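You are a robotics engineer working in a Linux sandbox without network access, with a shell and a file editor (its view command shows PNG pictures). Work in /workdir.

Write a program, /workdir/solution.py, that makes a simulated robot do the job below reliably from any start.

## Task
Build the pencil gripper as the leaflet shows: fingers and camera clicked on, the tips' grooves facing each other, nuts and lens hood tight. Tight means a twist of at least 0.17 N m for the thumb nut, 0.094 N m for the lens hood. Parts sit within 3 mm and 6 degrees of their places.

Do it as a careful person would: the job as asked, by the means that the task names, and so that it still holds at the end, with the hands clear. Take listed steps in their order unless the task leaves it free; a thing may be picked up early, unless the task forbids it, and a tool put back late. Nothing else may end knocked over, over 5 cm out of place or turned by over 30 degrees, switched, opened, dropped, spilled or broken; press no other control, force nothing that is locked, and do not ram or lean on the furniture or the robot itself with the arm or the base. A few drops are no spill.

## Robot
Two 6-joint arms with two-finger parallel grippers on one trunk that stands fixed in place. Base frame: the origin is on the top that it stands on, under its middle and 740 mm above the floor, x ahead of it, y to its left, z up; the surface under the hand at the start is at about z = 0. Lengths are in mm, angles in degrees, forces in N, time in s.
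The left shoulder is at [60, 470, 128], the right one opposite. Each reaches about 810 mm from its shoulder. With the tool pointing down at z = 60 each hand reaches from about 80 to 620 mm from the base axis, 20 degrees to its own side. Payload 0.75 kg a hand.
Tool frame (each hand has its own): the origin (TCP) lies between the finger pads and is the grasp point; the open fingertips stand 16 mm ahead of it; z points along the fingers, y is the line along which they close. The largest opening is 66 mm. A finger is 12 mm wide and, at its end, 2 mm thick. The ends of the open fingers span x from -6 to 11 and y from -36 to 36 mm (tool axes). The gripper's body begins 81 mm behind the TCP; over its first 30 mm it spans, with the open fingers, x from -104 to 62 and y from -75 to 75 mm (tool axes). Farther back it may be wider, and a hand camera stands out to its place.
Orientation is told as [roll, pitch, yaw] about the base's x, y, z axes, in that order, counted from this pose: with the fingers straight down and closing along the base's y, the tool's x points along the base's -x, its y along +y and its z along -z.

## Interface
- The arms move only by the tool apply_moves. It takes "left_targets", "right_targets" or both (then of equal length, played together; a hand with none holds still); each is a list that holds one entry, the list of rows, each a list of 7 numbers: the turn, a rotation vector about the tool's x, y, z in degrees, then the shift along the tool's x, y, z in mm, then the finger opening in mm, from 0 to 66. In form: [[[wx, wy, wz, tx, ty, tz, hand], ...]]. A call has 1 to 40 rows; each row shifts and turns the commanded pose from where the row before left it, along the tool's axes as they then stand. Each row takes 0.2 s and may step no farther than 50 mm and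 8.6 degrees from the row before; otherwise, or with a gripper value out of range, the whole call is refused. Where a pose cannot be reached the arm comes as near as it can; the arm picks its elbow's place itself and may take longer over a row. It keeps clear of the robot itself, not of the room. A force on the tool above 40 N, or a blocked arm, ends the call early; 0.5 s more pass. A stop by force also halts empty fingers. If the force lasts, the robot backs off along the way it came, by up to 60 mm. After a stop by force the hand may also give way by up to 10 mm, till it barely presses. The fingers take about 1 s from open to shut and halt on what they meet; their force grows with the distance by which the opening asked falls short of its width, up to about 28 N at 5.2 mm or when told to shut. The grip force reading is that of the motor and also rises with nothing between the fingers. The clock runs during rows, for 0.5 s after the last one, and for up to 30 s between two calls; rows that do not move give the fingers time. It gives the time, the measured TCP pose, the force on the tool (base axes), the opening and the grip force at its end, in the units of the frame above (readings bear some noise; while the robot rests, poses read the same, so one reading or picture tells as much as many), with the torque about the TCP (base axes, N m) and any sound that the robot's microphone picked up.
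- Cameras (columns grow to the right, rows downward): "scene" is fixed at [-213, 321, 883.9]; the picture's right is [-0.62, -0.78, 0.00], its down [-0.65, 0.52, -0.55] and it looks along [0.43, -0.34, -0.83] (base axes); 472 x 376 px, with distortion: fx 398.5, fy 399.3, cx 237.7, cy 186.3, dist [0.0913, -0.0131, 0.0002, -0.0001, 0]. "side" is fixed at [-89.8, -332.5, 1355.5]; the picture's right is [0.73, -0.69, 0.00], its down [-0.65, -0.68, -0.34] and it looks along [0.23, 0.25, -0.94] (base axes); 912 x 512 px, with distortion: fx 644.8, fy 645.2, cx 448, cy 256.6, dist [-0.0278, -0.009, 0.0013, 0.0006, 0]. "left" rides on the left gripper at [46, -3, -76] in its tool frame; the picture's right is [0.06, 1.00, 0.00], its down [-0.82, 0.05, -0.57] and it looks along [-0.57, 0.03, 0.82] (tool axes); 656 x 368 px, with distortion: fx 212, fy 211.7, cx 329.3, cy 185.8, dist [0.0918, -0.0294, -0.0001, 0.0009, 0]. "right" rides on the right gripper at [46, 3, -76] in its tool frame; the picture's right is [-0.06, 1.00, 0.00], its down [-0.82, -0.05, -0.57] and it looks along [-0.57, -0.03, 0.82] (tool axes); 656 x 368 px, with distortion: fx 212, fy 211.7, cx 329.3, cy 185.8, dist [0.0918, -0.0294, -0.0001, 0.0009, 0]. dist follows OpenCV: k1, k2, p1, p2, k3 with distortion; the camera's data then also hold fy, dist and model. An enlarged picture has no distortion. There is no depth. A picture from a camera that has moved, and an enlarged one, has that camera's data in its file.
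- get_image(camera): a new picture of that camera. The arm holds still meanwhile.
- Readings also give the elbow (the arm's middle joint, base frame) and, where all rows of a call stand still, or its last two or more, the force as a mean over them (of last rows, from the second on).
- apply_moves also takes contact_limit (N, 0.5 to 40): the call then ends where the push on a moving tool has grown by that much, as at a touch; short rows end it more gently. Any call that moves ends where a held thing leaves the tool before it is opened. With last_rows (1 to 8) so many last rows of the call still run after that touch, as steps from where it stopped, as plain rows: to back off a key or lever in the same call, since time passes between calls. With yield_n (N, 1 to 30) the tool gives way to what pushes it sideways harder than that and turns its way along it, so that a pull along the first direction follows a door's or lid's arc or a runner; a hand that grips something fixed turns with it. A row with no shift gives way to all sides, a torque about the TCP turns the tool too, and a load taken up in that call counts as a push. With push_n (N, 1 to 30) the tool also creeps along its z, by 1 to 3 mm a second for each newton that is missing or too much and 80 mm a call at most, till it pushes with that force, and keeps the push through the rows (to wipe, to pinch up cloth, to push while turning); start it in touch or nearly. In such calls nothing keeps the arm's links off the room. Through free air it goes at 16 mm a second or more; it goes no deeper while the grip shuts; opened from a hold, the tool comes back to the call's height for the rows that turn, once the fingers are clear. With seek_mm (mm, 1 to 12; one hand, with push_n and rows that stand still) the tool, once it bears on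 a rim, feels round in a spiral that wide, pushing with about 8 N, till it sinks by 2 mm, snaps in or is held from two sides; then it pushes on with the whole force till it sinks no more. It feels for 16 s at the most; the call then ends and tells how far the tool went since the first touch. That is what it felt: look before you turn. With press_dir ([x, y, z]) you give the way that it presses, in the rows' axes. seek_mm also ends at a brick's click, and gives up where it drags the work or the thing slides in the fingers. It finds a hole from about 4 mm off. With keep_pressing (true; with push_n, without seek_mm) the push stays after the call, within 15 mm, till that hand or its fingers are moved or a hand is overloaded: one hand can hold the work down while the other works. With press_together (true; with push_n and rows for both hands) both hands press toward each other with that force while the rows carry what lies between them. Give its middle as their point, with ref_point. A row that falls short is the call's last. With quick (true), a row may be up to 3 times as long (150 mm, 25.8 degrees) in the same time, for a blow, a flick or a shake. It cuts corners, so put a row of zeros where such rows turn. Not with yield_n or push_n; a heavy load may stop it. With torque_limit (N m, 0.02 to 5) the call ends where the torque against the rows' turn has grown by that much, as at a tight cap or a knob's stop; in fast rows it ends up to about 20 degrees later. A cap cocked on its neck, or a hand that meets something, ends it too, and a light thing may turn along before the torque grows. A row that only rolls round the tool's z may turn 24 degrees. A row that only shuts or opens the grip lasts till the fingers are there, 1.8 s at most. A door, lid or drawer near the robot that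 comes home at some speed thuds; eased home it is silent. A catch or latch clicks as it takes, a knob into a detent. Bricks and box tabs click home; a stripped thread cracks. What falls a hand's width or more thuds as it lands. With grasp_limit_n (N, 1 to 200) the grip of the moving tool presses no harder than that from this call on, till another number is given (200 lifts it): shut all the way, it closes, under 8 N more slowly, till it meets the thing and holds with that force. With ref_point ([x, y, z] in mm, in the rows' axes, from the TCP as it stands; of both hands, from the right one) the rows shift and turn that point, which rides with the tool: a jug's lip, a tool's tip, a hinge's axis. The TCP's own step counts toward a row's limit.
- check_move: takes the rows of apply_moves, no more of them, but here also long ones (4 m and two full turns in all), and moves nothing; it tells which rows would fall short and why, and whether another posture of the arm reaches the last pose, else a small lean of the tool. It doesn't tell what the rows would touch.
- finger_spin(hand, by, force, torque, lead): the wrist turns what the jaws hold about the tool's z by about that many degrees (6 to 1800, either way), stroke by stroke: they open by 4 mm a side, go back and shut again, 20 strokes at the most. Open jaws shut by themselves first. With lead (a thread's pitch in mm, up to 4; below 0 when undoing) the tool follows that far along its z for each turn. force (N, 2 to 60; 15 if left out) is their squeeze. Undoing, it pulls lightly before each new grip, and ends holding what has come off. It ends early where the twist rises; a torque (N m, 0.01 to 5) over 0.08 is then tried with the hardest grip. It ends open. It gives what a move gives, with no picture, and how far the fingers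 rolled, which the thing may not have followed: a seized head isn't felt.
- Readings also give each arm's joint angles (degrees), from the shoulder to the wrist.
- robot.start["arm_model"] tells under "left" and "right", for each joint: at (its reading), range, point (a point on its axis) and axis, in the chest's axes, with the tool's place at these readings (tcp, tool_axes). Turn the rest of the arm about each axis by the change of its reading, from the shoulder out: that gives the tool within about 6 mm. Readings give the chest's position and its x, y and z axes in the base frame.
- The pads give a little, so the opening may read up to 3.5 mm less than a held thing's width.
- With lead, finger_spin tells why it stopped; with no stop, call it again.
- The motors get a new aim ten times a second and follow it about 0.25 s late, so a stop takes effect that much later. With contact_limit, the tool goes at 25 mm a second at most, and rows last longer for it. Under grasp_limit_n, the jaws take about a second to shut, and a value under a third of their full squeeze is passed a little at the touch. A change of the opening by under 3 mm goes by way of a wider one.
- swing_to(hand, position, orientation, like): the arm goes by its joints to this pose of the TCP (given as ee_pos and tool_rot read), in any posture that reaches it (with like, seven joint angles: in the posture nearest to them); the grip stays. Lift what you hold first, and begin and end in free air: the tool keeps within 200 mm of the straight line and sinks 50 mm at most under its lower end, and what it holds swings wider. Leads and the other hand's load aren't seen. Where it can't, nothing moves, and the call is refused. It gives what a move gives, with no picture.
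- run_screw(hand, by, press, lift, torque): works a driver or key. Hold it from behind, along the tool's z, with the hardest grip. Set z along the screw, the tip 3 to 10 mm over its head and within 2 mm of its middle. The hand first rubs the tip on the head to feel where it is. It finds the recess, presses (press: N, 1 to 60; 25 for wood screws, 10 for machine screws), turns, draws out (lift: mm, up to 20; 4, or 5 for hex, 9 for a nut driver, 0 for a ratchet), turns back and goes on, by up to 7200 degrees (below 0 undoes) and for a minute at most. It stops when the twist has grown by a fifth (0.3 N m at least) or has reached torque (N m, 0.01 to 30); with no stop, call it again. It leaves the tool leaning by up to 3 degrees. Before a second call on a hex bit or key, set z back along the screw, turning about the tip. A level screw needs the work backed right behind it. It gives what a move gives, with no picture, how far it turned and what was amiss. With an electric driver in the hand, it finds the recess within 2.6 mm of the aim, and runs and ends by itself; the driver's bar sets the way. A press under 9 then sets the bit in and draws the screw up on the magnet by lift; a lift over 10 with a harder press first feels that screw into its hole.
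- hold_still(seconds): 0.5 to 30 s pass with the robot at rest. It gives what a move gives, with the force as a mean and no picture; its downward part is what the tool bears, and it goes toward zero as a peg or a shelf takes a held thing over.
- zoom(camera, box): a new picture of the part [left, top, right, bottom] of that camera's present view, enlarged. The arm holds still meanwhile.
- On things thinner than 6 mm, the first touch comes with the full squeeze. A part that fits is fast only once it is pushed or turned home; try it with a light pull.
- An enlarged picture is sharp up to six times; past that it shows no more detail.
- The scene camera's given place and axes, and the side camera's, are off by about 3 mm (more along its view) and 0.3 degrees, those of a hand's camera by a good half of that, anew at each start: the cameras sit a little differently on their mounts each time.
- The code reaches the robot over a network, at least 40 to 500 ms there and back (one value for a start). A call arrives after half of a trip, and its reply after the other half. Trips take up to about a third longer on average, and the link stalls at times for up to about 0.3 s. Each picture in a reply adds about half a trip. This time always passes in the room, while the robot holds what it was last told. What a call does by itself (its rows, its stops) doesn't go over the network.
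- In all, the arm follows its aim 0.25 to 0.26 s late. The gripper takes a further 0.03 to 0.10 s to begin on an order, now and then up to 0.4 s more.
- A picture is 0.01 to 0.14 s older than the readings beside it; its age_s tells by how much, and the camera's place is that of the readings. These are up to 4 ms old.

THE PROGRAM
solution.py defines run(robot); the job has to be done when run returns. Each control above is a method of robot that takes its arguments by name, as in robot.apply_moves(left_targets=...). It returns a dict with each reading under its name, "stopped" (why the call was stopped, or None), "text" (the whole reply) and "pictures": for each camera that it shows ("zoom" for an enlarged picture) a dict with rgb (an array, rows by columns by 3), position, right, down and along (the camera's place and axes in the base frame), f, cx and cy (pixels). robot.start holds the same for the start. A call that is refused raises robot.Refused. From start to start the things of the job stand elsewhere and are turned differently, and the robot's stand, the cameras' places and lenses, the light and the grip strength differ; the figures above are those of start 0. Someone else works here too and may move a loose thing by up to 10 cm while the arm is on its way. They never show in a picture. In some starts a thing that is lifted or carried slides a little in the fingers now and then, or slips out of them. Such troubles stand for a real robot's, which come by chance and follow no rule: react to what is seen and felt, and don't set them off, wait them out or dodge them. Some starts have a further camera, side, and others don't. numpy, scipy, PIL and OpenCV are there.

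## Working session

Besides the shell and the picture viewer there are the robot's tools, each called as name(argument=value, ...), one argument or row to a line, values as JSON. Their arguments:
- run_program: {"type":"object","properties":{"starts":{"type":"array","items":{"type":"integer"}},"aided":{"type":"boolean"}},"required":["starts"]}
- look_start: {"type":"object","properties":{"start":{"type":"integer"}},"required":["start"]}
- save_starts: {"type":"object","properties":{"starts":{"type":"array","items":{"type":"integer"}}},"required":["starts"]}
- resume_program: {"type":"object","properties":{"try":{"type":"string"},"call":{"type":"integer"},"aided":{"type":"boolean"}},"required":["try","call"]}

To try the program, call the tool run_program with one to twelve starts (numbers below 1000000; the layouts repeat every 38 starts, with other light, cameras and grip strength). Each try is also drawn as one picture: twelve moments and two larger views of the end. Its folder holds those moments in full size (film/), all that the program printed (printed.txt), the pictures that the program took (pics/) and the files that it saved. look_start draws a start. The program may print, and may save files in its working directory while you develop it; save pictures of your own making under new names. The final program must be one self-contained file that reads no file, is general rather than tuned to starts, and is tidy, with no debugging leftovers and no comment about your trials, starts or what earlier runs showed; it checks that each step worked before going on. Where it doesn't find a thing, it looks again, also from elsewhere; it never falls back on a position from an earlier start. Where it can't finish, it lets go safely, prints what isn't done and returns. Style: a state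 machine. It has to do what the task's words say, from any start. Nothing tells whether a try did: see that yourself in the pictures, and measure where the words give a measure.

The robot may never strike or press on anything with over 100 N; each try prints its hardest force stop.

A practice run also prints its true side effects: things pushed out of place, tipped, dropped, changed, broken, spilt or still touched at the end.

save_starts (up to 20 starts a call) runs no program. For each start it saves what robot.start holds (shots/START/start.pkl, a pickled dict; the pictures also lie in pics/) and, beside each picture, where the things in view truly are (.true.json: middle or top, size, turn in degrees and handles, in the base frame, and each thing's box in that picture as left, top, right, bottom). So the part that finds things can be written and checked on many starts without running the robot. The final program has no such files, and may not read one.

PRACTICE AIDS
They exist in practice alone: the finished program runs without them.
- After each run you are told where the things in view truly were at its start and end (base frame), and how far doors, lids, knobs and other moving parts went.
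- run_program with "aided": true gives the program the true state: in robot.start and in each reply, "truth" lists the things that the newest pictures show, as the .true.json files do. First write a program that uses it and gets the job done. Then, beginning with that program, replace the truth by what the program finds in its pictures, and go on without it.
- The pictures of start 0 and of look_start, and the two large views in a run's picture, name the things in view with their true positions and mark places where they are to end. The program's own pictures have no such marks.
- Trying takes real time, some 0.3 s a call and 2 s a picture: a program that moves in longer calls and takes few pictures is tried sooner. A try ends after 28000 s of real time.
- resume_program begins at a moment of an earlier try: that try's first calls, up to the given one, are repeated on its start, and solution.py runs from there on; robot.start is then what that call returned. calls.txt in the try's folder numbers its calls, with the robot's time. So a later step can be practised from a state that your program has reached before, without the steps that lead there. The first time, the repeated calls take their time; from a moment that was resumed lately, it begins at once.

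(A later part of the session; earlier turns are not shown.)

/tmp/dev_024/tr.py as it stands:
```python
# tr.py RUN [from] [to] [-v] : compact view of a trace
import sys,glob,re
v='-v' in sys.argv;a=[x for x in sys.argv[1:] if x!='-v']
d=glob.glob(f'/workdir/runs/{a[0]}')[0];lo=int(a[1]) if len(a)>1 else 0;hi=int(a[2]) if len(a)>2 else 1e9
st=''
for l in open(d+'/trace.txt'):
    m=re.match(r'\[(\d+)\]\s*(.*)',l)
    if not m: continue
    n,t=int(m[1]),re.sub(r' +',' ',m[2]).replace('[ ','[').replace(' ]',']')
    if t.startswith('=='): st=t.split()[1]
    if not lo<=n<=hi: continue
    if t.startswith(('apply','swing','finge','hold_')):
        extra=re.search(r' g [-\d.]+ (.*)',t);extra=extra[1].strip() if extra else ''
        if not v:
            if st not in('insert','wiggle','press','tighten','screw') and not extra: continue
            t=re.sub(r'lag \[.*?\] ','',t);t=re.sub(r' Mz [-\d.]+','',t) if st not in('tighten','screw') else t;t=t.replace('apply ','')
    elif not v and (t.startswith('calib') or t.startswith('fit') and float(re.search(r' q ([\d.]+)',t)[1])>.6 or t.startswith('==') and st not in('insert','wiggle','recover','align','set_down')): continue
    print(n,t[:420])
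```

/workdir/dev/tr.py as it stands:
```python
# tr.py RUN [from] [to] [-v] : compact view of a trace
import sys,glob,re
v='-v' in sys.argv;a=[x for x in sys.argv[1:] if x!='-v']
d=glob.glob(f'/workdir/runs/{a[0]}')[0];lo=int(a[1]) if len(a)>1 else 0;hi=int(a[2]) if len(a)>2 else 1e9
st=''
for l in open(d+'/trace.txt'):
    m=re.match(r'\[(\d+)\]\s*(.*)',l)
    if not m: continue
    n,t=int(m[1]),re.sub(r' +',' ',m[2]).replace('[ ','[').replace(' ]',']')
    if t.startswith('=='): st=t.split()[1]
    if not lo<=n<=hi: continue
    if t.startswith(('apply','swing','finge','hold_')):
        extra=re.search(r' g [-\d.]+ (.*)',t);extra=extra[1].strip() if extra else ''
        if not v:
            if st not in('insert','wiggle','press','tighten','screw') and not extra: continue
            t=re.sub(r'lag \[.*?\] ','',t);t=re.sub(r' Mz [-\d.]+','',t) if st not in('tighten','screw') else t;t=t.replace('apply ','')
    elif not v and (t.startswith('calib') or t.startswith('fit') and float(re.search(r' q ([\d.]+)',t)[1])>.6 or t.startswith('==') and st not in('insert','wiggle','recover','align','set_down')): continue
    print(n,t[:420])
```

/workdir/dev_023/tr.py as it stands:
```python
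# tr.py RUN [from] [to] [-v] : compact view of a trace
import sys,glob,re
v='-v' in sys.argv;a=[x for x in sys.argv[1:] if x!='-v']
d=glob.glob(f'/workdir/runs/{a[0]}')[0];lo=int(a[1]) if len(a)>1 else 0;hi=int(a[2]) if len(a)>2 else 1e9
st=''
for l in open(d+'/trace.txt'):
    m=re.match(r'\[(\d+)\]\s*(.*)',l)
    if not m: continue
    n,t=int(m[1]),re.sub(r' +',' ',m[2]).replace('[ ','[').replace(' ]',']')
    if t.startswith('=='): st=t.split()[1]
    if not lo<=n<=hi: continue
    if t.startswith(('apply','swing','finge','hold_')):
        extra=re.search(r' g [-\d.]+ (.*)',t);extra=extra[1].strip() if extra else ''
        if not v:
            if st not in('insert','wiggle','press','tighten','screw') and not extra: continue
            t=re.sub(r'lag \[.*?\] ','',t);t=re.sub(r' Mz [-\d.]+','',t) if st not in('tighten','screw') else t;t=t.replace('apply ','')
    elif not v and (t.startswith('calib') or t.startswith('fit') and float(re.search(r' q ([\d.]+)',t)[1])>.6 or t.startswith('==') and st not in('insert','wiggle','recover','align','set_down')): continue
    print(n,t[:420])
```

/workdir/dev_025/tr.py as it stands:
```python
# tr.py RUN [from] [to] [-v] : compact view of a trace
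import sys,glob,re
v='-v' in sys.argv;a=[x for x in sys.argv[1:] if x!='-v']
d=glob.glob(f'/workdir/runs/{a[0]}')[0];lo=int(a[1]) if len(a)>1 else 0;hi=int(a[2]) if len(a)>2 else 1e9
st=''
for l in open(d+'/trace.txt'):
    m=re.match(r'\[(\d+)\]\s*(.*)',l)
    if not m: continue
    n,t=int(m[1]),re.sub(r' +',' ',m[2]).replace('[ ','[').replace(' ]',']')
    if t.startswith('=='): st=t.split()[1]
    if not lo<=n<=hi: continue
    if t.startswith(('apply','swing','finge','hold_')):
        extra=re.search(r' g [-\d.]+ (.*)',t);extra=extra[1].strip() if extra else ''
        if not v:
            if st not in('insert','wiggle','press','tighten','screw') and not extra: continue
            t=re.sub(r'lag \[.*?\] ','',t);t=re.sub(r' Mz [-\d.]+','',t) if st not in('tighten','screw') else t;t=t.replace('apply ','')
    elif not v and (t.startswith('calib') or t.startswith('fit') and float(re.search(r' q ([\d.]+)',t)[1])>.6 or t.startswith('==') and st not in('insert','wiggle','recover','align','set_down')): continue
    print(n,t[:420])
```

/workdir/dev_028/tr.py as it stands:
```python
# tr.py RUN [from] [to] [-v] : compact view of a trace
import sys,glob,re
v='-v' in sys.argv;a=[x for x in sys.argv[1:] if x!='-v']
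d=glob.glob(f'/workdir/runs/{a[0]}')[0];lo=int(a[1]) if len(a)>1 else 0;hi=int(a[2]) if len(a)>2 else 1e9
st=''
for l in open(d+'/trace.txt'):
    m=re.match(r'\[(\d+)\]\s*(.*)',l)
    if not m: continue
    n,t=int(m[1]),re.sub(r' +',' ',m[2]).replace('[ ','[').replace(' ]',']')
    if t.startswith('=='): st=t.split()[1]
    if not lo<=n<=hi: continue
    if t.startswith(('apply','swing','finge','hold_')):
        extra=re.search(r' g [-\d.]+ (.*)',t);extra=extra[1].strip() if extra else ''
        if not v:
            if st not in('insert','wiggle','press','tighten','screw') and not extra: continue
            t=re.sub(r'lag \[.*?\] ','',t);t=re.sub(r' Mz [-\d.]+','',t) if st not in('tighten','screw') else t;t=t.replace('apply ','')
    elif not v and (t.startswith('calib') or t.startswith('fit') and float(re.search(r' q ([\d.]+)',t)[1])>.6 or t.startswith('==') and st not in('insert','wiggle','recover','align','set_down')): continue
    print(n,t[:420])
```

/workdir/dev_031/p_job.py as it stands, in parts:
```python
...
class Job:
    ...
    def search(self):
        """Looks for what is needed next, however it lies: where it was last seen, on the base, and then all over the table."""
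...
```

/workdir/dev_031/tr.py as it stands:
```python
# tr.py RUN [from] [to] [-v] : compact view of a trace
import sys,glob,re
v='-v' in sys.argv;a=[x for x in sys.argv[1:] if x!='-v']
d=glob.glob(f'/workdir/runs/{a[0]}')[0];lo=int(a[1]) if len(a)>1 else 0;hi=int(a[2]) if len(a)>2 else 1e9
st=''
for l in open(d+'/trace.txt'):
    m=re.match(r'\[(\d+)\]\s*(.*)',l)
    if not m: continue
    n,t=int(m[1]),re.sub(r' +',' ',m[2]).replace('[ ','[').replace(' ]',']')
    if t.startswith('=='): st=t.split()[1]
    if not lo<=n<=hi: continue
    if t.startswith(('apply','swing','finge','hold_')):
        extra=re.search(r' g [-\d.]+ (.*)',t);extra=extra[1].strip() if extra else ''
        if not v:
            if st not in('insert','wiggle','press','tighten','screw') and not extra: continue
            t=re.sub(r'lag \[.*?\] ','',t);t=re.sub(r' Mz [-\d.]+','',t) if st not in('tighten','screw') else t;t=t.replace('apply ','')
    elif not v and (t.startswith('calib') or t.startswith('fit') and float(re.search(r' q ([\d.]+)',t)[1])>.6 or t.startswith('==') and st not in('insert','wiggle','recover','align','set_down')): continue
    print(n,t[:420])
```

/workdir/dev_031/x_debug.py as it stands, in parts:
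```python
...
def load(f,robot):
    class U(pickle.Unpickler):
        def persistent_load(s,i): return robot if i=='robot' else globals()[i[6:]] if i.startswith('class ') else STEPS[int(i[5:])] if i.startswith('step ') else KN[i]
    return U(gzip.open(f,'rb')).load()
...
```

```bash
cd /workdir/dev; cat p_sight.py
```

```text
from p_parts import *

# ---------------------------------------------------------------- looking

LENS, SIGHT, STRIP = np.array([46.6, 0, -75.9]), unit(np.array([-0.155, 0, 1])), (1320, 351)
PROVED, FOUND, CLEAR, SURE, LEAST_EDGE = 0.35, 0.45, 0.58, 0.7, 80


class Thing(Frame):
    """A frame with the shape of its kind; while it stands as it came, its rest belongs to that.
    A loose thing that doesn't lie on the table alone is propped."""

    def __init__(self, estimate, kind, parent, local, doubt):
        super().__init__(estimate, parent, local, doubt)
        self.kind, self.resting, self.held, self.propped = kind, False, False, False
        self.score, self.relief = 0.0, None

    def shape(self):
        return self.kind.shape + self.kind.rest.shape if self.resting else self.kind.shape

    def put_down(self, parent, local, doubt, propped=False):
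        self.held, self.propped = False, propped
        self.put(parent, local, doubt)

    def corners(self):
        return carry(self.pose(), self.shape().corners())

    def middle(self):
        return carry(self.pose(), self.kind.centre)

    def holds(self, point, margin):
        """Whether the point lies over or under the thing, or within the margin of that."""
        return cv2.pointPolygonTest(cv2.convexHull(self.corners()[:, :2].astype(np.float32)), tuple(point[:2]), True) > -margin


# Each tint's brightness (as a logarithm), redness and blueness against the table's colour: mean and scatter.
TINTS = {'table': ((-0.2, 0.0, 0.0), (0.45, 0.08, 0.08)), 'white': ((0.25, 0.05, -0.08), (0.3, 0.1, 0.1)),
         'black': ((-1.8, 0.06, -0.08), (0.55, 0.17, 0.17)), 'grey': ((-0.6, 0.03, -0.01), (0.7, 0.1, 0.1)),
         'metal': ((-0.2, 0.04, -0.03), (0.9, 0.1, 0.1)), 'brass': ((-0.6, 0.5, -1.0), (0.95, 0.26, 0.22)),
         'wood': ((-0.3, 0.4, -0.62), (0.7, 0.17, 0.15)), 'red': ((-0.7, 1.85, -1.03), (0.7, 0.22, 0.16)),
         'orange': ((-0.4, 1.07, -1.1), (0.6, 0.2, 0.2)), 'blue': ((-0.65, -0.45, 1.0), (0.8, 0.15, 0.35)),
         'mint': ((-0.1, -0.9, -0.06), (0.6, 0.35, 0.15)), 'green': ((-1.2, -0.5, -0.55), (0.8, 0.4, 0.25)),
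         'seal': ((-0.7, 1.55, -0.85), (0.7, 0.4, 0.25))}


def likeness(colours, tint):
    mean, scatter = TINTS[tint]
    return (1 / (1 + ((((colours - mean) / scatter) ** 2).sum(-1) / 5) ** 3)).astype(np.float32)


def trial_twists(picture, shape, T, doubt, step, period):
    """Twists that cover the doubt of the pose as far as shifts within the picture don't, step pixels apart;
    also the twist for a shift of a pixel and how far such shifts may go."""
    corners = shape.corners()[::max(1, len(shape.corners()) // 40)]
    slopes = np.stack([edge_slopes(picture, T, corners, np.tile(way, (len(corners), 1))) for way in np.eye(2)], 1)
    mean = slopes.mean(0)
    shifts = mean @ doubt @ mean.T
    per_pixel = doubt @ mean.T @ np.linalg.inv(shifts)
    values, axes = np.linalg.eigh(doubt - per_pixel @ mean @ doubt)
    rest = axes * np.sqrt(np.maximum(values, 0))
    _, sizes, ways = np.linalg.svd((slopes - mean).reshape(-1, 6) @ rest / np.sqrt(len(corners)), full_matrices=False)
    twists = np.zeros((1, 6))
    for size, way in zip(sizes[:2], ways):
        twist = rest @ way
        far = min(2.5, (period or 360) * DEG / 2 / max(abs(twist[5]), 1e-9))
        count = min(int(far * size / step + 0.5), 18)
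        twists = (twists[:, None] + np.linspace(-far, far, 2 * count + 1)[:, None] * twist * (count > 0)).reshape(-1, 6)
    return twists, per_pixel, 3 * np.sqrt(np.linalg.eigvalsh(shifts).max())


def locate(picture, shape, T, doubt, screen, period=360):
    """The best fit of a shape that is expected at T before the camera."""
    middle = pose((shape.corners().min(0) + shape.corners().max(0)) / 2)
    centred, A = shape.placed(inv(middle)), adjoint(inv(middle))
    size = norm(centred.corners()).max() * picture.f / norm((T @ middle)[:3, 3])
    shrink = int(np.clip(size / 35, 1, 4))
    twists, per_pixel, radius = trial_twists(picture, centred, T @ middle, A @ doubt @ A.T, 1.5 * shrink + 1, period)
    starts = [T]
    if radius > 6 or len(twists) > 1:
        found = []
        for twist in twists:
            trial = twisted(T @ middle, twist)
            for score, shift, _ in slide(picture, centred, trial, min(radius + 4, 260), screen, shrink):
                moved = twisted(T @ middle, twist + per_pixel @ shift)
                wanted = picture.project(trial[:3, 3]) + shift
                moved = shifted_in_view(picture, moved, wanted - picture.project(moved[:3, 3]))
                found.append((score - 0.03 * (norm(shift) / (radius + 4)) ** 2, moved @ inv(middle)))
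        starts = [start for _, start in sorted(found, key=lambda each: -each[0])[:3]] or starts
    spacing = np.clip(size / 25, 2.5, 6)
    fits = [refine(picture, shape, start, T, doubt, screen, 3 + 2 * shrink, spacing) for start in starts]
    return max(fits, key=lambda fit: fit.quality)


class Eye:
    """A hand's camera: takes enlarged pictures of things and lets the estimate learn from them."""

    def __init__(self, cell, arm):
        self.cell, self.name, self.arm, self.frame = cell, arm.side, arm, arm.camera
        self.data = cell.link.robot.start['pictures'][arm.side]
        self.plain, self.table = Picture(self.data), None

    def place(self, picture):
        """The pose of the camera of a picture that was just taken."""
        return self.frame.pose() @ picture.turn

    def pixels(self, points):
        """Where points of the base frame lie in the plain picture, lens and all."""
        seen = carry(inv(self.frame.pose()), points)
        rays = np.clip(seen[:, :2] / np.maximum(seen[:, 2:], 5), -1.6, 1.6)
        k, r2 = self.data['dist'], (rays ** 2).sum(1, keepdims=True)
        return rays * (1 + k[0] * r2 + k[1] * r2 ** 2) * self.plain.f + self.plain.centre

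    def take(self, box=None):
        """A picture of the box, or the plain one."""
        if box is None:
            data = self.cell.link.call('get_image', camera=self.name)['pictures'][self.name]
        else:
            data = self.cell.link.call('zoom', camera=self.name, box=[float(side) for side in box])['pictures']['zoom']
        picture = Picture(data)
        read = self.arm.read_pose(self.arm.joints) @ self.arm.mount
        picture.turn = pose(turn=read[:3, :3].T @ picture.read[:3, :3])
        self.arm.age()
        return picture

    def aim(self, points, margin, most=5.0):
        """An enlarged picture that holds the points with a margin in mm."""
        pixels, size = self.pixels(points), self.plain.size
        pad = margin * self.plain.f / norm(points - self.frame.pose()[:3, 3]).min() + 3
        low, high = np.clip(pixels.min(0) - pad, 0, size), np.clip(pixels.max(0) + pad, 0, size)
        half = size / 2 * np.clip(((high - low) / size).max(), 1 / most, 1)
        if half[0] > 0.36 * size[0]:
            return self.take()
        middle = np.clip((low + high) / 2, half, size - half)
        return self.take([*(middle - half), *(middle + half)])

    def panorama(self):
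        """One sharp picture of the whole strip that the hand's camera sees clear of the fingers."""
        (width, height), f = STRIP, 760.0
        along = SIGHT @ self.arm.mount[:3, :3]
        turn = rot(unit(np.cross((0, 0, 1), along)) * np.arccos(along[2]))
        rays = np.dstack([*np.meshgrid(np.arange(width) - width / 2 + 0.5, np.arange(height) - height / 2 + 0.5),
                          np.full((height, width), f)]) @ turn.T
        total, weights = 0, 0
        for left in (20, 206, 392):
            tile = self.take([left, 0, left + 244, 137])
            pixels = tile.project(rays @ tile.turn[:3, :3])
            weight = np.exp(np.minimum(pixels, tile.size - pixels).min(-1, keepdims=True).clip(-300, 60) / 8)
            total, weights = total + weight * tile.sample(pixels, tile.rgb), weights + weight
        picture = Picture(dict(rgb=(total / weights).astype(np.uint8), f=f, cx=width / 2, cy=height / 2, position=np.zeros(3),
                               right=turn[:, 0], down=turn[:, 1], along=turn[:, 2]))
        picture.turn = pose(turn=turn)
        return picture

    def screen(self, picture, but=()):
        """All that may hide a thing in the picture, in the camera's axes."""
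        seen_from = inv(self.place(picture))
        shapes = [both_fingers(FINGER_END + FINGER_ROOT, self.arm.width).placed(seen_from @ self.arm.pose())]
        for thing in self.cell.things:
            centre = carry(seen_from @ thing.pose(), thing.kind.centre)
            if thing not in but and centre[2] > 10 and picture.inside(picture.project(centre), -1.5 * thing.kind.radius * picture.f / centre[2]):
                shapes.append(thing.shape().placed(seen_from @ thing.pose()))
        return sum(shapes)

    def floor(self, picture, frame, centre, radius):
        """The least doubt of one sight, as the shapes are only known so well; most of it lies along the view."""
        ray = (inv(frame.pose()) @ self.frame.pose())[:3, 3] - centre
        doubt = spread(0.06 + 0.3 * norm(ray) / picture.f, 15 / radius)
        doubt[:3, :3] += np.outer(ray, ray) * (0.3 / radius) ** 2
        return adjoint(pose(centre)) @ doubt @ adjoint(pose(centre)).T

    def fit(self, picture, thing, turn=SAME, looser=0.0):
        T = inv(self.place(picture)) @ thing.pose() @ turn
        doubt = self.cell.estimate.doubt(self.frame, thing) + self.floor(picture, thing, thing.kind.centre, thing.kind.radius)
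        A = adjoint(inv(turn))
        return locate(picture, thing.shape(), T, A @ (doubt + looser) @ A.T, self.screen(picture, [thing]), thing.kind.period)

    def refit(self, picture, thing, guesses, wild_guesses=()):
        """The fit where the thing is expected, unless a guess (turn, doubt) fits clearly better; then the thing is
        turned and loosened to that. The wild guesses are tried only while no fit is clear."""
        best, choice = self.fit(picture, thing), None
        for rank, guess in enumerate([*guesses, *wild_guesses]):
            if rank < len(guesses) or best.quality < CLEAR:
                fit = self.fit(picture, thing, *guess)
                if fit.quality > max(best.quality + 0.03, FOUND) and fit.length >= LEAST_EDGE and fit.worth > 1.15 * best.worth:
                    best, choice = fit, guess
        if choice:
            A = adjoint(inv(choice[0]))
            thing.local = thing.local @ choice[0]
            thing.loosen(A @ choice[1] @ A.T)
        return best

    def strays(self, picture, thing):
        """How far from where it is expected the thing shows."""
        return norm(carry(self.place(picture) @ self.fit(picture, thing).T, thing.kind.centre) - thing.middle())

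    def accept(self, picture, frame, fit, centre, radius):
        floor = self.floor(picture, frame, centre, radius)
        self.cell.estimate.learn(self.frame, frame, picture.turn @ fit.T, fit.info, fit.pull, floor)

    def see(self, picture, thing, least=FOUND, fit=None):
        """Fits the thing to the picture and, if it shows there, learns from that."""
        fit = fit or self.fit(picture, thing)
        shown = fit.quality >= least and fit.length >= LEAST_EDGE
        if shown:
            self.accept(picture, thing, fit, thing.kind.centre, thing.kind.radius)
        return shown

    def colours(self, picture, rgb):
        """Brightness, redness and blueness of colours of the picture, against the table in it."""
        def against(values, table):
            shares = (values + 4.0) / (table + 4.0)
            (r, g, b), mean = np.moveaxis(shares, -1, 0), shares.mean(-1)
            return np.stack([np.log(mean), (r - g) / mean, (b - (r + g) / 2) / mean], -1)

        if picture.table is None:
            some = picture.rgb[::8, ::8].reshape(-1, 3)
            self.table = np.median(some, 0) if self.table is None else self.table
            bare = some[likeness(against(some, self.table), 'table') > 0.3]
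            picture.table = np.median(bare, 0) if len(bare) > 0.1 * len(some) else self.table
        return against(rgb, picture.table)

    def rate(self, picture, shape, fit, screen, on_bare=True):
        """How well a fit bears out a thing: by its edges, by its tints, and by bare table round it."""
        seen = shape.placed(fit.T)
        corners = picture.project(seen.corners())
        step = max(2.0, np.ptp(corners, axis=0).max() / 30)
        low, high = corners.min(0) - 3 * step, corners.max(0) + 3 * step
        grid = np.dstack(np.meshgrid(*(np.arange(a, b, step) for a, b in zip(low, high))))
        pixels = grid.reshape(-1, 2)
        depth, face = seen.cast(picture.rays(pixels))
        shown = picture.inside(pixels) & (screen.cast(picture.rays(pixels))[0] >= depth)
        body = (face >= 0).reshape(grid.shape[:2]).astype(np.uint8)
        around = (cv2.dilate(body, np.ones((7, 7))) > cv2.dilate(body, np.ones((3, 3)))).ravel() & shown
        colours = self.colours(picture, picture.sample(grid, picture.rgb).reshape(-1, 3))
        tints = sum(likeness(colours[shown & (face >= 0) & (seen.tints[face] == tint)], tint).sum() for tint in set(seen.tints))
        bare = likeness(colours[around], 'table').sum() / (around.sum() + 1) if on_bare else 1
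        visible, needed = body.ravel()[shown].sum(), np.clip(50 / np.ptp(shape.corners(), axis=0).max(), 0.5, 0.9)
        return proof(picture, seen, screen) * min(1, 1.3 * tints / (visible + 1)) * min(1, 0.3 + bare) * min(1, visible / (body.sum() + 1) / needed) ** 2

    def in_view(self, picture, thing):
        """The share of the thing that lies within the picture and before all else."""
        points = carry(inv(self.place(picture)) @ thing.pose(), thing.kind.shape.corners())
        pixels = picture.project(points)
        shown = picture.inside(pixels)
        return (shown & (self.screen(picture, [thing]).cast(picture.rays(pixels))[0] > points[:, 2])).mean() if shown.any() else 0.0

    def recognise(self, picture, thing, fit=None):
        """Like see, for a loose thing, with its tints taken into account. Tells its score."""
        fit = fit or self.fit(picture, thing)
        score = self.rate(picture, thing.shape(), fit, self.screen(picture, [thing]), not thing.propped)
        if score > FOUND:
            thing.score = max(thing.score, score)
            self.accept(picture, thing, fit, thing.kind.centre, thing.kind.radius)
        return score

    def see_fingers(self):
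        """The fingers' outline tells how the camera sits on the hand."""
        arm, picture = self.arm, self.take([200, 95, 456, 239])
        T = inv(self.place(picture)) @ arm.pose()
        fit = locate(picture, both_fingers(FINGER_END, arm.width), T, self.cell.estimate.doubt(self.frame, arm.tool) + spread(0.1, 0.05),
                     both_fingers(FINGER_ROOT, arm.width).placed(T))
        if fit.quality > 0.4:
            self.accept(picture, arm.tool, fit, np.zeros(3), 100)


def on_table(T, shift, turn):
    """The doubt of a thing on the table; how one that has tipped over rests is less sure."""
    tipped = lean_of(T) > 1
    return spread([shift, shift, 0.05 + tipped], [0.05 + 3 * tipped, 0.05 + 3 * tipped, turn], pose(turn=T[:3, :3].T))


def in_hand(part, shift, turn):
    """The doubt of a part that may have slid and turned between the finger pads."""
    return spread(np.array([1, 0.2, 1]) * shift, np.array([0.25, 1, 0.25]) * turn, inv(part.local) @ PADS)


def about(axes, turn):
    """The same turn, made about these axes."""
    return axes @ turn @ inv(axes)
```

```bash
cd /workdir/dev; grep -n '== \(choose\) 1[2-6]' ../runs/031_start32/trace.txt; python - <<'E'
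import re
L=open('/workdir/runs/031_start32/trace.txt').read().split('\n')
on=False
for l in L:
    if '== choose 12' in l: on=True
    if '== choose 16' in l: break
    if not on: continue
    t=re.sub(r' +',' ',l).replace('[ ','[').replace(' ]',']')
    if re.search(r'MOUNTED|part vs seat|== (centre|release|verify|press|insert|align|secure)|fit .* (jaw|finger|tip)',t): print(t[:200])
E
```

```text
1043:[780] == choose 12 cpu 129
1110:[818] == choose 13 cpu 136
1175:[854] == choose 14 cpu 143
1247:[894] == choose 15 cpu 150
1328:[937] == choose 16 cpu 159
[783] fit right gripper finger q 0.74 n 935 f 478 moved [0.17 -0.19 0.61 0.28 -0.06 0.32] 
[792] fit right gripper finger q 0.73 n 915 f 392 moved [0.22 0.35 0.5 0.69 -0.22 0.03] 
[795] fit right gripper finger q 0.79 n 475 f 212 moved [-0.07 -0.42 -0.09 -0.14 -0.19 -0.2] 
[795] fit right toothed jaw q 0.57 n 485 f 212 moved [1.19 -0.69 1.02 -0.53 0.28 0.79] 
[798] fit right gripper finger q 0.72 n 484 f 212 moved [-0.15 0.09 -0.12 0.42 -0.06 0.15] 
[798] fit right toothed jaw q 0.59 n 65 f 212 moved [0.25 -0.03 0.33 -0.03 -0.08 0.03] 
[798] == align 12 cpu 134
[806] fit right gripper finger q 0.77 n 995 f 423 moved [-0.07 0.06 0.77 -0.4 0.03 0.04] 
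[806] fit right toothed jaw q 0.82 n 101 f 423 moved [0.31 -0.02 0.38 -0.05 -0.09 0.16] 
[807] == insert 12 cpu 136
[807] part vs seat [-0.59 0.35 6.99 -0.38 -0.71 -0.03] in hand [0.01 -0.81 0.28 0.11 -0.15 0.01]
[808] == press 12 cpu 136
[808] part vs seat [0.02 -0.02 0.91 0.08 -0.07 0.09] in hand [0.01 -0.81 0.28 0.11 -0.15 0.01]
[810] == centre 12 cpu 136
[810] part vs seat [-0.13 -0.24 -0.59 0.16 0.32 0.08] in hand [0.01 -0.81 0.28 0.11 -0.15 0.01]
[812] == release 12 cpu 136
[812] part vs seat [-0.13 -0.19 -0.6 0.01 -0.12 0.18] in hand [0.01 -0.81 0.28 0.11 -0.15 0.01]
[815] == verify 12 cpu 136
[818] fit right gripper finger q 0.76 n 976 f 506 moved [-0.21 -0.17 -0.05 0.43 0.02 -0.17] 
[818] MOUNTED gripper finger [-0.92 0.08 0. 0.38 0.01 0.16] base [321.17 -0.31 0.01] -90.29
[822] fit right gripper finger q 0.79 n 914 f 489 moved [0.13 -0.14 0.4 0.2 -0.05 0.] 
[830] fit right gripper finger q 0.69 n 1128 f 374 moved [0.29 0.2 0.83 0.19 -0.53 0.49] 
[834] fit right gripper finger q 0.69 n 643 f 212 moved [0.26 -0.12 0.78 -0.05 -0.35 0.04] 
[834] fit right toothed jaw q 0.94 n 130 f 212 moved [-0.23 -0.31 0.12 -0.34 -0. -0.19] 
[837] fit right gripper finger q 0.73 n 641 f 212 moved [0.42 -0.24 0.5 -0.06 -0.56 -0.03] 
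[837] fit right toothed jaw q 0.99 n 42 f 212 moved [-0.02 0.41 0.32 0.13 -0.04 0.14] 
[837] == align 13 cpu 141
[840] fit right gripper finger q 0.70 n 1254 f 416 moved [-0.17 -0. 0.53 0.1 0.03 0.31] 
[840] fit right toothed jaw q 0.98 n 75 f 416 moved [-0.02 0.3 0.32 0.17 -0.03 0.1] 
[842] == insert 13 cpu 142
[842] part vs seat [0.74 0.09 6.82 0.67 1.06 -0.02] in hand [0.17 -0.96 0.42 -0.37 -0.35 0.33]
[843] == press 13 cpu 142
[843] part vs seat [-0.09 -0.01 1.62 -0.12 -0.41 0.08] in hand [0.17 -0.96 0.42 -0.37 -0.35 0.33]
[845] == centre 13 cpu 142
[845] part vs seat [1.91 -0.36 0.44 -0.42 -0.91 0.19] in hand [0.17 -0.96 0.42 -0.37 -0.35 0.33]
[848] == release 13 cpu 142
[848] part vs seat [1.9 -0.03 0.58 -0.02 -0.48 0.15] in hand [0.17 -0.96 0.42 -0.37 -0.35 0.33]
[851] == verify 13 cpu 142
[854] fit right gripper finger q 0.75 n 1137 f 520 moved [1.23 -0.11 0.95 -0.15 0.25 0.14] 
[854] MOUNTED gripper finger [0.35 -0.19 0.04 -0.13 0.24 -0.3] base [321.17 -0.33 0.01] -90.29
[857] fit right grooved tip q 0.79 n 708 f 776 moved [-0.47 0.01 0.8 0.1 -0.01 0.14] 
[865] fit right grooved tip q 0.70 n 889 f 626 moved [1.66 -0.09 2.42 -0.03 -5.6 0.11] 
[869] fit right grooved tip q 0.76 n 593 f 421 moved [-0.05 0.2 -0.5 0.26 0.28 -0.2] 
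[869] fit right gripper finger q 0.88 n 712 f 421 moved [2.06 0.12 0.76 -0.03 0.12 0.25] 
[872] fit right grooved tip q 0.75 n 300 f 212 moved [-0.19 -0.04 1.07 0.04 0.39 0.25] 
[872] fit right gripper finger q 0.51 n 42 f 212 moved [-0.03 -0.01 -0.04 -0.01 0.05 -0.1] 
[872] == align 14 cpu 148
[874] fit right grooved tip q 0.70 n 908 f 723 moved [0.03 -0.01 0.32 -0.29 -0.25 0.13] 
[874] fit right gripper finger q 0.75 n 132 f 723 moved [0.41 0.09 0.1 -0.03 -0.24 0.5] 
[876] == insert 14 cpu 149
[876] part vs seat [-0.36 -1.02 18.4 -0.61 -0.58 -0.03] in hand [-0.09 0.17 0.21 0.22 0.22 0.05]
[882] == press 14 cpu 149
[882] part vs seat [-1.16 -1.25 2.33 0.12 0.75 -0.3] in hand [-0.09 0.17 0.21 0.22 0.22 0.05]
[883] == centre 14 cpu 149
[883] part vs seat [-1.1 -0.88 1.97 0.25 0.67 -0.11] in hand [-0.09 0.17 0.21 0.22 0.22 0.05]
[888] == release 14 cpu 149
[888] part vs seat [-1.11 -1.44 1.7 0.1 0.55 0.01] in hand [-0.09 0.17 0.21 0.22 0.22 0.05]
[891] == verify 14 cpu 149
[894] fit right grooved tip q 0.89 n 535 f 816 moved [-1.77 0.22 0.41 -0.16 -1.35 -0.25] 
[894] MOUNTED grooved tip [-1.81 0.06 0. -0.13 -0.9 0.29] base [321.18 -0.35 0.01] -90.29
[897] fit right grooved tip q 0.85 n 911 f 699 moved [0.03 -0.44 0.7 -0.09 0.07 -0.79] 
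[905] fit right grooved tip q 0.76 n 1157 f 602 moved [-0.08 -0.27 0.85 -0.99 0.08 0.24] 
[908] fit right grooved tip q 0.75 n 773 f 402 moved [0.06 -0.1 0.58 -0.63 0.13 0.01] 
[908] fit right gripper finger q 0.73 n 642 f 402 moved [-0.42 0.62 1.04 0.62 -0.4 -0.06] 
[911] fit right grooved tip q 0.74 n 400 f 212 moved [-0.24 -0.04 0.17 -0.41 0.71 -0.13] 
[911] fit right gripper finger q 0.82 n 250 f 212 moved [-0.17 0.33 0.36 0.54 -0.21 -0.55] 
[911] == align 15 cpu 154
[914] fit right grooved tip q 0.75 n 1301 f 679 moved [0.39 -0.26 0.64 -0.84 -0.4 0.3] 
[914] fit right gripper finger q 0.83 n 654 f 679 moved [0.09 -0.22 1.55 0.11 0.55 -0.29] 
[918] fit right grooved tip q 0.74 n 1299 f 678 moved [0.21 -0.19 0.66 -0.64 -0.22 0.24] 
[918] fit right gripper finger q 0.82 n 654 f 678 moved [0.05 -0.04 1.48 0.42 0.37 -0.29] 
[925] fit right grooved tip q 0.76 n 1304 f 677 moved [0.28 -0.25 0.65 -0.79 -0.17 0.23] 
[925] fit right gripper finger q 0.83 n 696 f 677 moved [0.32 -0.34 1.26 -0.51 0.19 -0.18] 
[927] fit right grooved tip q 0.74 n 1297 f 676 moved [0.29 -0.24 0.61 -0.68 -0.14 0.14] 
[927] fit right gripper finger q 0.83 n 648 f 676 moved [0.21 -0.3 1.33 -0.36 0.22 -0.08] 
[928] == insert 15 cpu 159
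[928] part vs seat [0.33 0.22 14.09 -0.08 0.55 0.26] in hand [0.47 -0.18 0.63 -0.81 0.09 0.17]
[930] == press 15 cpu 159
[930] part vs seat [-0.17 -1.93 -0.43 -0.35 -0.41 -0.24] in hand [0.47 -0.18 0.63 -0.81 0.09 0.17]
[931] == centre 15 cpu 159
[931] part vs seat [0.02 -2.07 -0.42 -0.37 -0.47 -0.26] in hand [0.47 -0.18 0.63 -0.81 0.09 0.17]
[931] == release 15 cpu 159
[931] part vs seat [0.02 -2.07 -0.42 -0.37 -0.47 -0.26] in hand [0.47 -0.18 0.63 -0.81 0.09 0.17]
[934] == verify 15 cpu 159
[937] fit right grooved tip q 0.79 n 965 f 731 moved [0.04 0.65 1.01 -0.69 0.18 -0.36] 
[937] MOUNTED grooved tip [0.24 0.56 0.02 -0.56 0.11 -1.06] base [321.19 -0.26 0.01] -90.29
```

```bash
cd /workdir/runs/031_start32; ls | grep -v '^ov_\|^pic_\|^state_'; ls film pics 2>/dev/null | head -30; cat printed.txt; tail -5 calls.txt
```

```text
calls.txt
film
film.png
ground_0060.png
ground_0526.png
pics
printed.txt
solution.py
trace.txt
film:
00_0s.png
01_66s.png
02_121s.png
03_190s.png
04_297s.png
05_458s.png
06_735s.png
07_913s.png
08_1131s.png
09_1393s.png
10_1714s.png
11_2102s.png

pics:
000_left.json
000_left.png
000_right.json
000_right.png
000_scene.json
000_scene.png
000_side.json
000_side.png
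001_zoom.json
001_zoom.png
004_zoom.json
004_zoom.png
013_zoom.json
013_zoom.png
014_zoom.json
the hand does not come to rest round the lens hood
the gripper is built
1276 2093.3 s apply_moves
1277 2094.1 s swing_to
1278 2094.2 s zoom
1279 2101.6 s apply_moves
1280 2102.4 s swing_to
```

```bash
cd /workdir/dev; python tr.py 031_start32 876 937 -v | cut -c1-230 | grep -v 'fit .*\(base\|cover\)' | head -120
```

```text
876 apply r 3 [320.5 10.5 165.5] lag [0.04 -0.05 -0.02 0.04 -0.4 0.03] F [-6.2 -11.1 -0.1] h 141.4 Mz -0.02 w 17.8 g 32.8 
876 == insert 14 cpu 149
876 part vs seat [-0.36 -1.02 18.4 -0.61 -0.58 -0.03] in hand [-0.09 0.17 0.21 0.22 0.22 0.05]
877 apply r 6 [320.7 10.1 165.4] lag [0.12 -2.01 0.51 -0.29 -0.56 0.24] F [6. 10.5 5.9] h 141.4 Mz 0.01 w 17.8 g 33.6 
877 == wiggle 14 cpu 149 2.0
878 apply r 20 [320.9 9.5 161.9] lag [0.1 -0.3 -0.65 0.03 -0.06 0.36] F [-5.2 -9.2 -2.6] h 137.8 Mz -0.02 w 17.8 g 33.2 
879 apply r 6 [320. 10.3 154.1] lag [-0.1 -0.16 0.07 0.05 -0.17 -0.22] F [2.3 3. 7.7] h 130.1 Mz -0.01 w 17.8 g 32.6 
880 apply r 6 [320.3 10.9 151.7] lag [-0.1 0.27 0.24 0.01 -0.13 -0.52] F [2.2 3.6 14.2] h 127.8 Mz -0.03 w 17.8 g 33.2 
881 apply r 6 [320.2 10.8 150.4] lag [-0.08 0.36 0.27 -0.24 -0.21 -0.5] F [2.1 3.9 14.4] h 126.5 Mz -0.09 w 17.8 g 33.2 
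882 apply r 6 [319.9 10.7 149.3] lag [-0.11 0.44 0.16 -0.24 -0.15 -0.48] F [1.6 2.8 12.6] h 125.3 Mz -0.12 w 17.8 g 32.9 
882 == press 14 cpu 149
882 part vs seat [-1.16 -1.25 2.33 0.12 0.75 -0.3] in hand [-0.09 0.17 0.21 0.22 0.22 0.05]
883 apply r 5 [320.2 10.7 148.9] lag [-0.1 0.32 -0.86 -0.18 0.46 -0.21] F [-5.1 -8.1 3.] h 125.0 Mz -0.15 w 17.8 g 33.5 
883 == centre 14 cpu 149
883 part vs seat [-1.1 -0.88 1.97 0.25 0.67 -0.11] in hand [-0.09 0.17 0.21 0.22 0.22 0.05]
884 apply r 3 [320.2 10.6 148.9] lag [0.04 -0.27 -0.2 -0.37 0.4 0.22] F [-1.8 -1.4 4.8] h 124.9 Mz -0.11 w 17.8 g 33.1 
885 apply r 3 [320. 10.4 148.9] lag [0.05 -0.26 -0.22 -0.42 0.32 0.01] F [-1.8 -1.4 4.6] h 124.9 Mz -0.01 w 17.8 g 32.5 
886 apply r 3 [319.9 10.3 148.8] lag [0.03 -0.26 -0.24 -0.37 0.33 0.02] F [-0.9 -0.5 4.9] h 124.8 Mz -0.09 w 17.8 g 33.0 
887 apply r 3 [319.7 10.3 148.8] lag [0.02 -0.25 -0.23 -0.38 0.29 -0.05] F [1.8 3.8 7.6] h 124.8 Mz -0.08 w 17.8 g 33.0 
888 apply r 3 [319.8 10.3 148.7] lag [0.04 -0.26 -0.23 -0.42 0.27 0.03] F [1.1 3. 7.6] h 124.7 Mz -0.07 w 17.8 g 32.9 
888 == release 14 cpu 149
888 part vs seat [-1.11 -1.44 1.7 0.1 0.55 0.01] in hand [-0.09 0.17 0.21 0.22 0.22 0.05]
889 apply r 3 [319.7 10.3 148.7] lag [0.02 -0.24 -0.27 0.04 -0.05 -0.01] F [1.1 0.9 6.8] h 124.7 Mz -0.09 w 17.8 g 32.7 
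890 apply r 3 [319.7 10.2 148.4] lag [0.05 -0.25 -0.29 -0.03 -0.05 0.01] F [0. -0.4 3.] h 124.4 Mz 0.04 w 25.9 g 0.0 
891 apply r 9 [318.9 10. 193.3] lag [0.07 -2.47 -0.95 -0.33 0.24 0.57] F [-1.2 -0.4 -4.6] Mz -0.03 w 25.9 g 0.1 
891 == verify 14 cpu 149
892 apply r 3 [319.9 9.6 196.1] lag [0.09 -2.4 -0.52 -0.03 -0.09 0.16] F [3. 5. -1.2] Mz 0.04 w 66.1 g 0.1 
893 swing r 0 [320. 9.5 196.3] lag [0.04 -1.42 -0.27 0.05 -0.07 0.1] F [-0.3 0.9 -0.7] Mz 0.0 w 66.1 g 0.0 
894 proof 0.79
894 fit right grooved tip q 0.89 n 535 f 816 moved [-1.77 0.22 0.41 -0.16 -1.35 -0.25] 
894 MOUNTED grooved tip [-1.81 0.06 0. -0.13 -0.9 0.29] base [321.18 -0.35 0.01] -90.29
894 calib right [-2.2 0.2 -0.08 6.4 0.43 2.62] [-0.17 -3.23 1.7 0.15 -0.18 -0.19] [-0.85 1.33 -0.68 -0.09 -0.26 0.06] [0.02 -0.02 -0.05 -0.02 0.01 -0.01]
894 == choose 15 cpu 150
894 == approach 15 cpu 150
894 plan right grooved tip [331. -120. -0.] tilt 0 cost 1.8 lean 8 w 18.3 open 28.3 26.3 yaw -27 
895 apply r 23 [333.9 -123.1 70.1] lag [0.04 0.06 -0.52 0.11 0.24 0.09] F [1.1 1.7 3.3] Mz 0.02 w 66.1 g 0.0 
896 swing r 0 [333.6 -122.9 70.] lag [0.02 -1.39 -0.39 -0.06 0.02 0.14] F [0.8 2.2 -0.5] Mz 0.01 w 66.1 g 0.0 
897 fit right grooved tip q 0.85 n 911 f 699 moved [0.03 -0.44 0.7 -0.09 0.07 -0.79] 
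898 == grasp 15 cpu 152
898 plan right grooved tip [331. -120. -0.] tilt 0 cost 1.3 lean 8 w 18.3 open 28.3 26.3 yaw -27 
899 apply r 4 [335. -121.7 64.8] lag [0.06 -0.23 -0.85 -0.11 0.11 0.17] F [-5.4 -7. 0.3] Mz 0.01 w 28.0 g 0.0 
900 apply r 8 [335.4 -122.2 27.6] lag [0.13 -0.31 0.02 0.14 -0.11 -0.25] F [2.1 1.9 3.7] Mz 0.03 w 28.0 g 0.0 
901 apply r 3 [335.2 -122.2 25.7] lag [0.01 -0.19 -0.46 0.35 -0. -0.13] F [-0.4 -0.8 2.7] Mz -0.02 w 28.0 g 0.2 
902 apply r 1 [335. -121.9 25.7] lag [0.03 -1.42 -0.38 -0.03 0.06 0.1] F [4.1 5.9 0.8] Mz 0.01 w 28.0 g 0.1 
903 apply r 3 [335.3 -122.2 25.7] lag [0.05 -1.42 -0.38 0.09 0.04 0.09] F [1.1 1.1 0.3] Mz 0.02 w 17.8 g 33.2 
904 apply r 5 [335.1 -121.7 48.9] lag [0.05 -2.31 -1.04 -0.29 0.55 0.54] F [-0.3 0.1 -5.2] h 23.1 Mz 0.01 w 17.8 g 32.9 
904 == review 15 cpu 152
905 fit right grooved tip q 0.76 n 1157 f 602 moved [-0.08 -0.27 0.85 -0.99 0.08 0.24] 
905 == carry 15 cpu 152
906 apply r 23 [320.4 -49.2 194.3] lag [0.03 -2.38 -0.39 0.03 0.05 0.27] F [7.1 11.3 3.2] h 168.8 Mz 0.05 w 17.8 g 32.7 
907 swing r 0 [320.4 -49.2 194.5] lag [0.03 -1.35 -0.48 0.07 0.11 0.18] F [-0.5 -0.3 -1.8] h 168.9 Mz 0.0 w 17.8 g 33.7 
908 fit right grooved tip q 0.75 n 773 f 402 moved [0.06 -0.1 0.58 -0.63 0.13 0.01] 
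908 fit right gripper finger q 0.73 n 642 f 402 moved [-0.42 0.62 1.04 0.62 -0.4 -0.06] 
909 apply r 5 [320.7 -22.7 187.8] lag [0.13 -1.59 -0.29 0.02 -0.18 0.02] F [4.6 7.1 3.4] h 162.3 Mz 0.0 w 17.8 g 32.1 
910 swing r 0 [320.7 -22.7 187.9] lag [0.04 -1.21 -0.57 0.08 0.16 0.14] F [-1.3 -1.9 -1.6] h 162.5 Mz 0.03 w 17.8 g 33.2 
911 fit right grooved tip q 0.74 n 400 f 212 moved [-0.24 -0.04 0.17 -0.41 0.71 -0.13] 
911 fit right gripper finger q 0.82 n 250 f 212 moved [-0.17 0.33 0.36 0.54 -0.21 -0.55] 
911 == align 15 cpu 154
912 apply r 6 [321.1 -20. 168.4] lag [-0.04 -0.29 -0.05 0.17 0.04 0.18] F [0.7 2.8 3.9] h 142.9 Mz 0.01 w 17.8 g 33.3 
913 apply r 3 [320.9 -21. 171.6] lag [0.05 -1.3 0.12 -0.19 -0.43 0.12] F [-5.2 -9.2 -4.6] h 146.1 Mz -0.06 w 17.8 g 32.9 
914 fit right grooved tip q 0.75 n 1301 f 679 moved [0.39 -0.26 0.64 -0.84 -0.4 0.3] 
914 fit right gripper finger q 0.83 n 654 f 679 moved [0.09 -0.22 1.55 0.11 0.55 -0.29] 
915 apply r 3 [321.9 -20.5 167.5] lag [0.03 -0.42 -0.33 -0. -0.02 0.14] F [-3.9 -7.2 -2.] h 142.1 Mz 0.0 w 17.8 g 33.2 
916 apply r 3 [320.7 -21. 169.] lag [0.03 -2.67 0.08 0.07 -0.29 0.15] F [7. 12.4 2.8] h 143.5 Mz 0.02 w 17.8 g 33.4 
917 apply r 3 [320.9 -21.1 170.1] lag [0.05 -1.34 -0.35 -0.2 -0.15 0.41] F [-3. -5.5 -3.9] h 144.7 Mz 0.02 w 17.8 g 32.9 
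918 fit right grooved tip q 0.74 n 1299 f 678 moved [0.21 -0.19 0.66 -0.64 -0.22 0.24] 
918 fit right gripper finger q 0.82 n 654 f 678 moved [0.05 -0.04 1.48 0.42 0.37 -0.29] 
919 apply r 3 [321. -20.7 171.7] lag [0.05 -1.41 -0.17 -0.27 -0.25 0.15] F [-4. -6.7 -4.5] h 146.3 Mz -0.01 w 17.8 g 32.7 
920 apply r 3 [321.8 -20.9 169.] lag [0.05 -0.27 -0.45 -0.08 0.13 0.11] F [-1.3 -2. 0.9] h 143.6 Mz -0.01 w 17.8 g 33.4 
921 apply r 3 [320.7 -20.6 169.1] lag [0.04 -1.39 -0.47 -0.04 0.07 0.15] F [-1. -1. -1.5] h 143.7 Mz 0.01 w 17.8 g 33.0 
922 apply r 3 [320.8 -20.4 169.1] lag [0.04 -1.39 -0.5 -0.36 0.04 0.14] F [-1.7 -2.9 -2.6] h 143.7 Mz 0.01 w 17.8 g 33.2 
923 apply r 3 [320.9 -20.4 169.4] lag [0.03 -1.39 -0.45 -0.41 0.13 0.14] F [-1.8 -2.6 -2.6] h 144.0 Mz -0.01 w 17.8 g 32.0 
924 apply r 3 [321.6 -21.5 170.3] lag [0.03 -1.43 -0.2 -0.1 -0.24 0.14] F [-4.1 -7.9 -4.6] h 144.9 Mz 0.01 w 17.8 g 33.1 
925 fit right grooved tip q 0.76 n 1304 f 677 moved [0.28 -0.25 0.65 -0.79 -0.17 0.23] 
925 fit right gripper finger q 0.83 n 696 f 677 moved [0.32 -0.34 1.26 -0.51 0.19 -0.18] 
926 apply r 3 [321.2 -20.7 170.7] lag [0.04 -1.4 -0.44 0.05 -0.06 0.14] F [2.7 4.9 1.8] h 145.3 Mz -0.02 w 17.8 g 33.1 
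927 fit right grooved tip q 0.74 n 1297 f 676 moved [0.29 -0.24 0.61 -0.68 -0.14 0.14] 
927 fit right gripper finger q 0.83 n 648 f 676 moved [0.21 -0.3 1.33 -0.36 0.22 -0.08] 
928 apply r 3 [321.2 -20.4 162.5] lag [0.03 0.11 -0.85 -0.07 0.27 0.14] F [-0.4 -1.3 1.7] h 137.1 Mz 0.02 w 17.8 g 33.5 
928 == insert 15 cpu 159
928 part vs seat [0.33 0.22 14.09 -0.08 0.55 0.26] in hand [0.47 -0.18 0.63 -0.81 0.09 0.17]
929 apply r 6 [319.9 -20.9 153.8] lag [-0.2 -2.61 -0.07 0.22 -0.28 -0.23] F [7.5 13.3 2.8] h 128.5 Mz 0.01 w 17.8 g 33.1 
930 apply r 6 [323.1 -21.4 147.9] lag [0.15 0.09 -0.24 0.17 0.29 -0.18] F [6.1 8.6 14.8] h 122.6 Mz -0.05 w 17.8 g 32.1 
930 == press 15 cpu 159
930 part vs seat [-0.17 -1.93 -0.43 -0.35 -0.41 -0.24] in hand [0.47 -0.18 0.63 -0.81 0.09 0.17]
931 apply r 5 [323.3 -21.2 147.9] lag [0.23 0.15 0.23 0.17 -0.16 -0.22] F [2.7 1.6 10.6] h 122.6 Mz 0.0 w 17.8 g 33.1 
931 == centre 15 cpu 159
931 part vs seat [0.02 -2.07 -0.42 -0.37 -0.47 -0.26] in hand [0.47 -0.18 0.63 -0.81 0.09 0.17]
931 == release 15 cpu 159
931 part vs seat [0.02 -2.07 -0.42 -0.37 -0.47 -0.26] in hand [0.47 -0.18 0.63 -0.81 0.09 0.17]
932 apply r 3 [323.4 -21. 148.1] lag [0.03 -0.26 -0.4 -0.05 -0.06 0.14] F [-3.4 -6.9 2.1] h 122.8 Mz 0.02 w 17.8 g 32.8 
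933 apply r 3 [323.4 -20.8 147.4] lag [0.03 -0.35 -0.38 -0.07 -0.05 0.14] F [-3.8 -7.3 -1.2] h 122.1 Mz -0.02 w 25.9 g 0.1 
934 apply r 9 [323.8 -21.4 190.] lag [-0.01 0.16 -2.01 0.09 1.01 0.25] F [-6.2 -12. -5.3] Mz 0.05 w 25.9 g 0.0 
934 == verify 15 cpu 159
935 apply r 3 [323.9 -21.4 190.7] lag [-0. -0.03 -1.56 0.09 0.56 0.26] F [-6.8 -12.2 -5.2] Mz -0.01 w 66.1 g 0.1 
936 swing r 0 [323.8 -21.5 191.2] lag [0.04 -1.42 -0.44 -0.07 -0.1 0.11] F [-1.8 -3.3 -2.1] Mz 0.01 w 66.1 g 0.1 
937 proof 0.73
937 fit right grooved tip q 0.79 n 965 f 731 moved [0.04 0.65 1.01 -0.69 0.18 -0.36] 
937 MOUNTED grooved tip [0.24 0.56 0.02 -0.56 0.11 -1.06] base [321.19 -0.26 0.01] -90.29
937 calib right [-2.18 0.24 -0.08 6.38 0.41 2.63] [-0.15 -3.26 1.98 0.16 -0.2 -0.19] [-0.85 1.28 -0.67 -0.1 -0.26 0.06] [0.16 0.04 -0.04 -0.03 -0.03 0.03]
937 == choose 16 cpu 159
937 == approach 16 cpu 159
937 plan right camera post [363. -299. -0.] tilt 0 cost 2.6 lean 0 w 18.8 open 32.75 26.75 yaw -8 
```

```bash
cd /workdir; ls shots/0 shots/0/pics; python -c "
import json
t=json.load(open('shots/0/pics/000_side.true.json'))
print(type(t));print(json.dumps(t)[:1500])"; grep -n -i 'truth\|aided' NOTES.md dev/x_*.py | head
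```

```text
shots/0:
pics
start.pkl

shots/0/pics:
000_left.json
000_left.png
000_left.true.json
000_right.json
000_right.png
000_right.true.json
000_scene.json
000_scene.png
000_scene.true.json
000_side.json
000_side.png
000_side.true.json
<class 'dict'>
{"time_s": 0.0, "things": [{"name": "gripper motor", "centre": [488.0, 218.0, 28.0], "size": [30.0, 30.0, 56.0], "yaw": -159.0, "tilt": 0, "foot_top_z": [0.0, 56.0]}, {"name": "driver board", "centre": [349.0, 167.0, 18.0], "size": [6.0, 36.0, 26.0], "yaw": -83.0, "tilt": 0, "foot_top_z": [5.0, 31.0], "box": [432, 181, 441, 192]}, {"name": "light ring", "centre": [151.0, 64.0, 4.0], "size": [110.0, 56.0, 8.0], "yaw": 135.0, "tilt": 0, "foot_top_z": [0.0, 8.0], "box": [379, 261, 429, 287]}, {"name": "motor shell", "centre": [91.0, 262.0, 12.0], "size": [110.0, 56.0, 24.0], "yaw": -96.0, "tilt": 0, "foot_top_z": [0.0, 24.0], "box": [302, 204, 349, 255]}, {"name": "jaw guide", "centre": [217.0, 238.0, 8.0], "size": [110.0, 56.0, 16.0], "yaw": -84.0, "tilt": 0, "foot_top_z": [0.0, 16.0], "box": [350, 181, 400, 225]}, {"name": "pinion", "centre": [288.0, 73.0, 5.0], "size": [27.0, 27.0, 10.0], "yaw": 64.0, "tilt": 0, "foot_top_z": [0.0, 10.0], "box": [440, 225, 452, 238]}, {"name": "slotted cover", "centre": [320.0, 274.0, 15.0], "size": [110.0, 56.0, 6.0], "yaw": -117.0, "tilt": 0, "foot_top_z": [12.0, 18.0], "box": [380, 146, 414, 187]}, {"name": "ball bearing", "centre": [177.0, -109.0, 5.0], "size": [16.0, 15.0, 9.0], "yaw": -13.0, "tilt": 0, "foot_top_z": [0.0, 9.0], "box": [463, 317, 471, 325]}, {"name": "toothed jaw", "centre": [255.0, -281.0, 17.0], "size": [64.0, 13.0, 34.0], "yaw": 113.0, "tilt": 0, "foot_top_z": [0.0, 34.0], "box": [534, 346, 565, 363]}, {"name": "groov
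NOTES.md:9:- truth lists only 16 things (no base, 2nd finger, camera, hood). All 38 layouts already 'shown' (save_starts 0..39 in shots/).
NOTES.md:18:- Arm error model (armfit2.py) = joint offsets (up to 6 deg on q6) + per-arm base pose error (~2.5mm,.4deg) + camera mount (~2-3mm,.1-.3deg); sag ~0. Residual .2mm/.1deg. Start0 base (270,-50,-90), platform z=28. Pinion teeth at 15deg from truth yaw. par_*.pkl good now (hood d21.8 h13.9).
dev/x_e1.py:2:def truth(r,name): return [(t['centre'],t['yaw'],t['tilt']) for t in r.get('truth',[]) if name in t['name'] and t['centre'][2]>50]
dev/x_e1.py:6:    say([t for t in link.reply['truth'] if 'nut' in t['name']])
dev/x_e1.py:14:        r=link.call('apply_moves',**{arm.side+'_targets':[rows]},**k);say('   q6 %.1f'%arm.joints[5],truth(r,'nut'),r[arm.side+'_wrist_torque']);return r
dev/x_e1.py:22:        r=link.call('apply_moves',**{arm.side+'_targets':[[[0,0,d,0,0,0,0]]+[[0]*7]*2]});say('   q6 %.1f'%arm.joints[5],truth(r,'nut'),r[arm.side+'_wrist_torque'])
dev/x_e2.py:4:    for t in r.get('truth',[]):
dev/x_e2.py:11:            say('TRUTH moved',t);p.put(None,at(*t['centre'][:2],0,t['yaw'])@at(*-k.centre[:2]),on_table(1,2))
dev/x_e2.py:14:    n=_v(self);say('TRUTH',[(t['name'],t['centre'],t['yaw'],t['tilt'],t['foot_top_z']) for t in self.cell.link.reply.get('truth',[]) if t['foot_top_z'][0]>20][-4:])
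```

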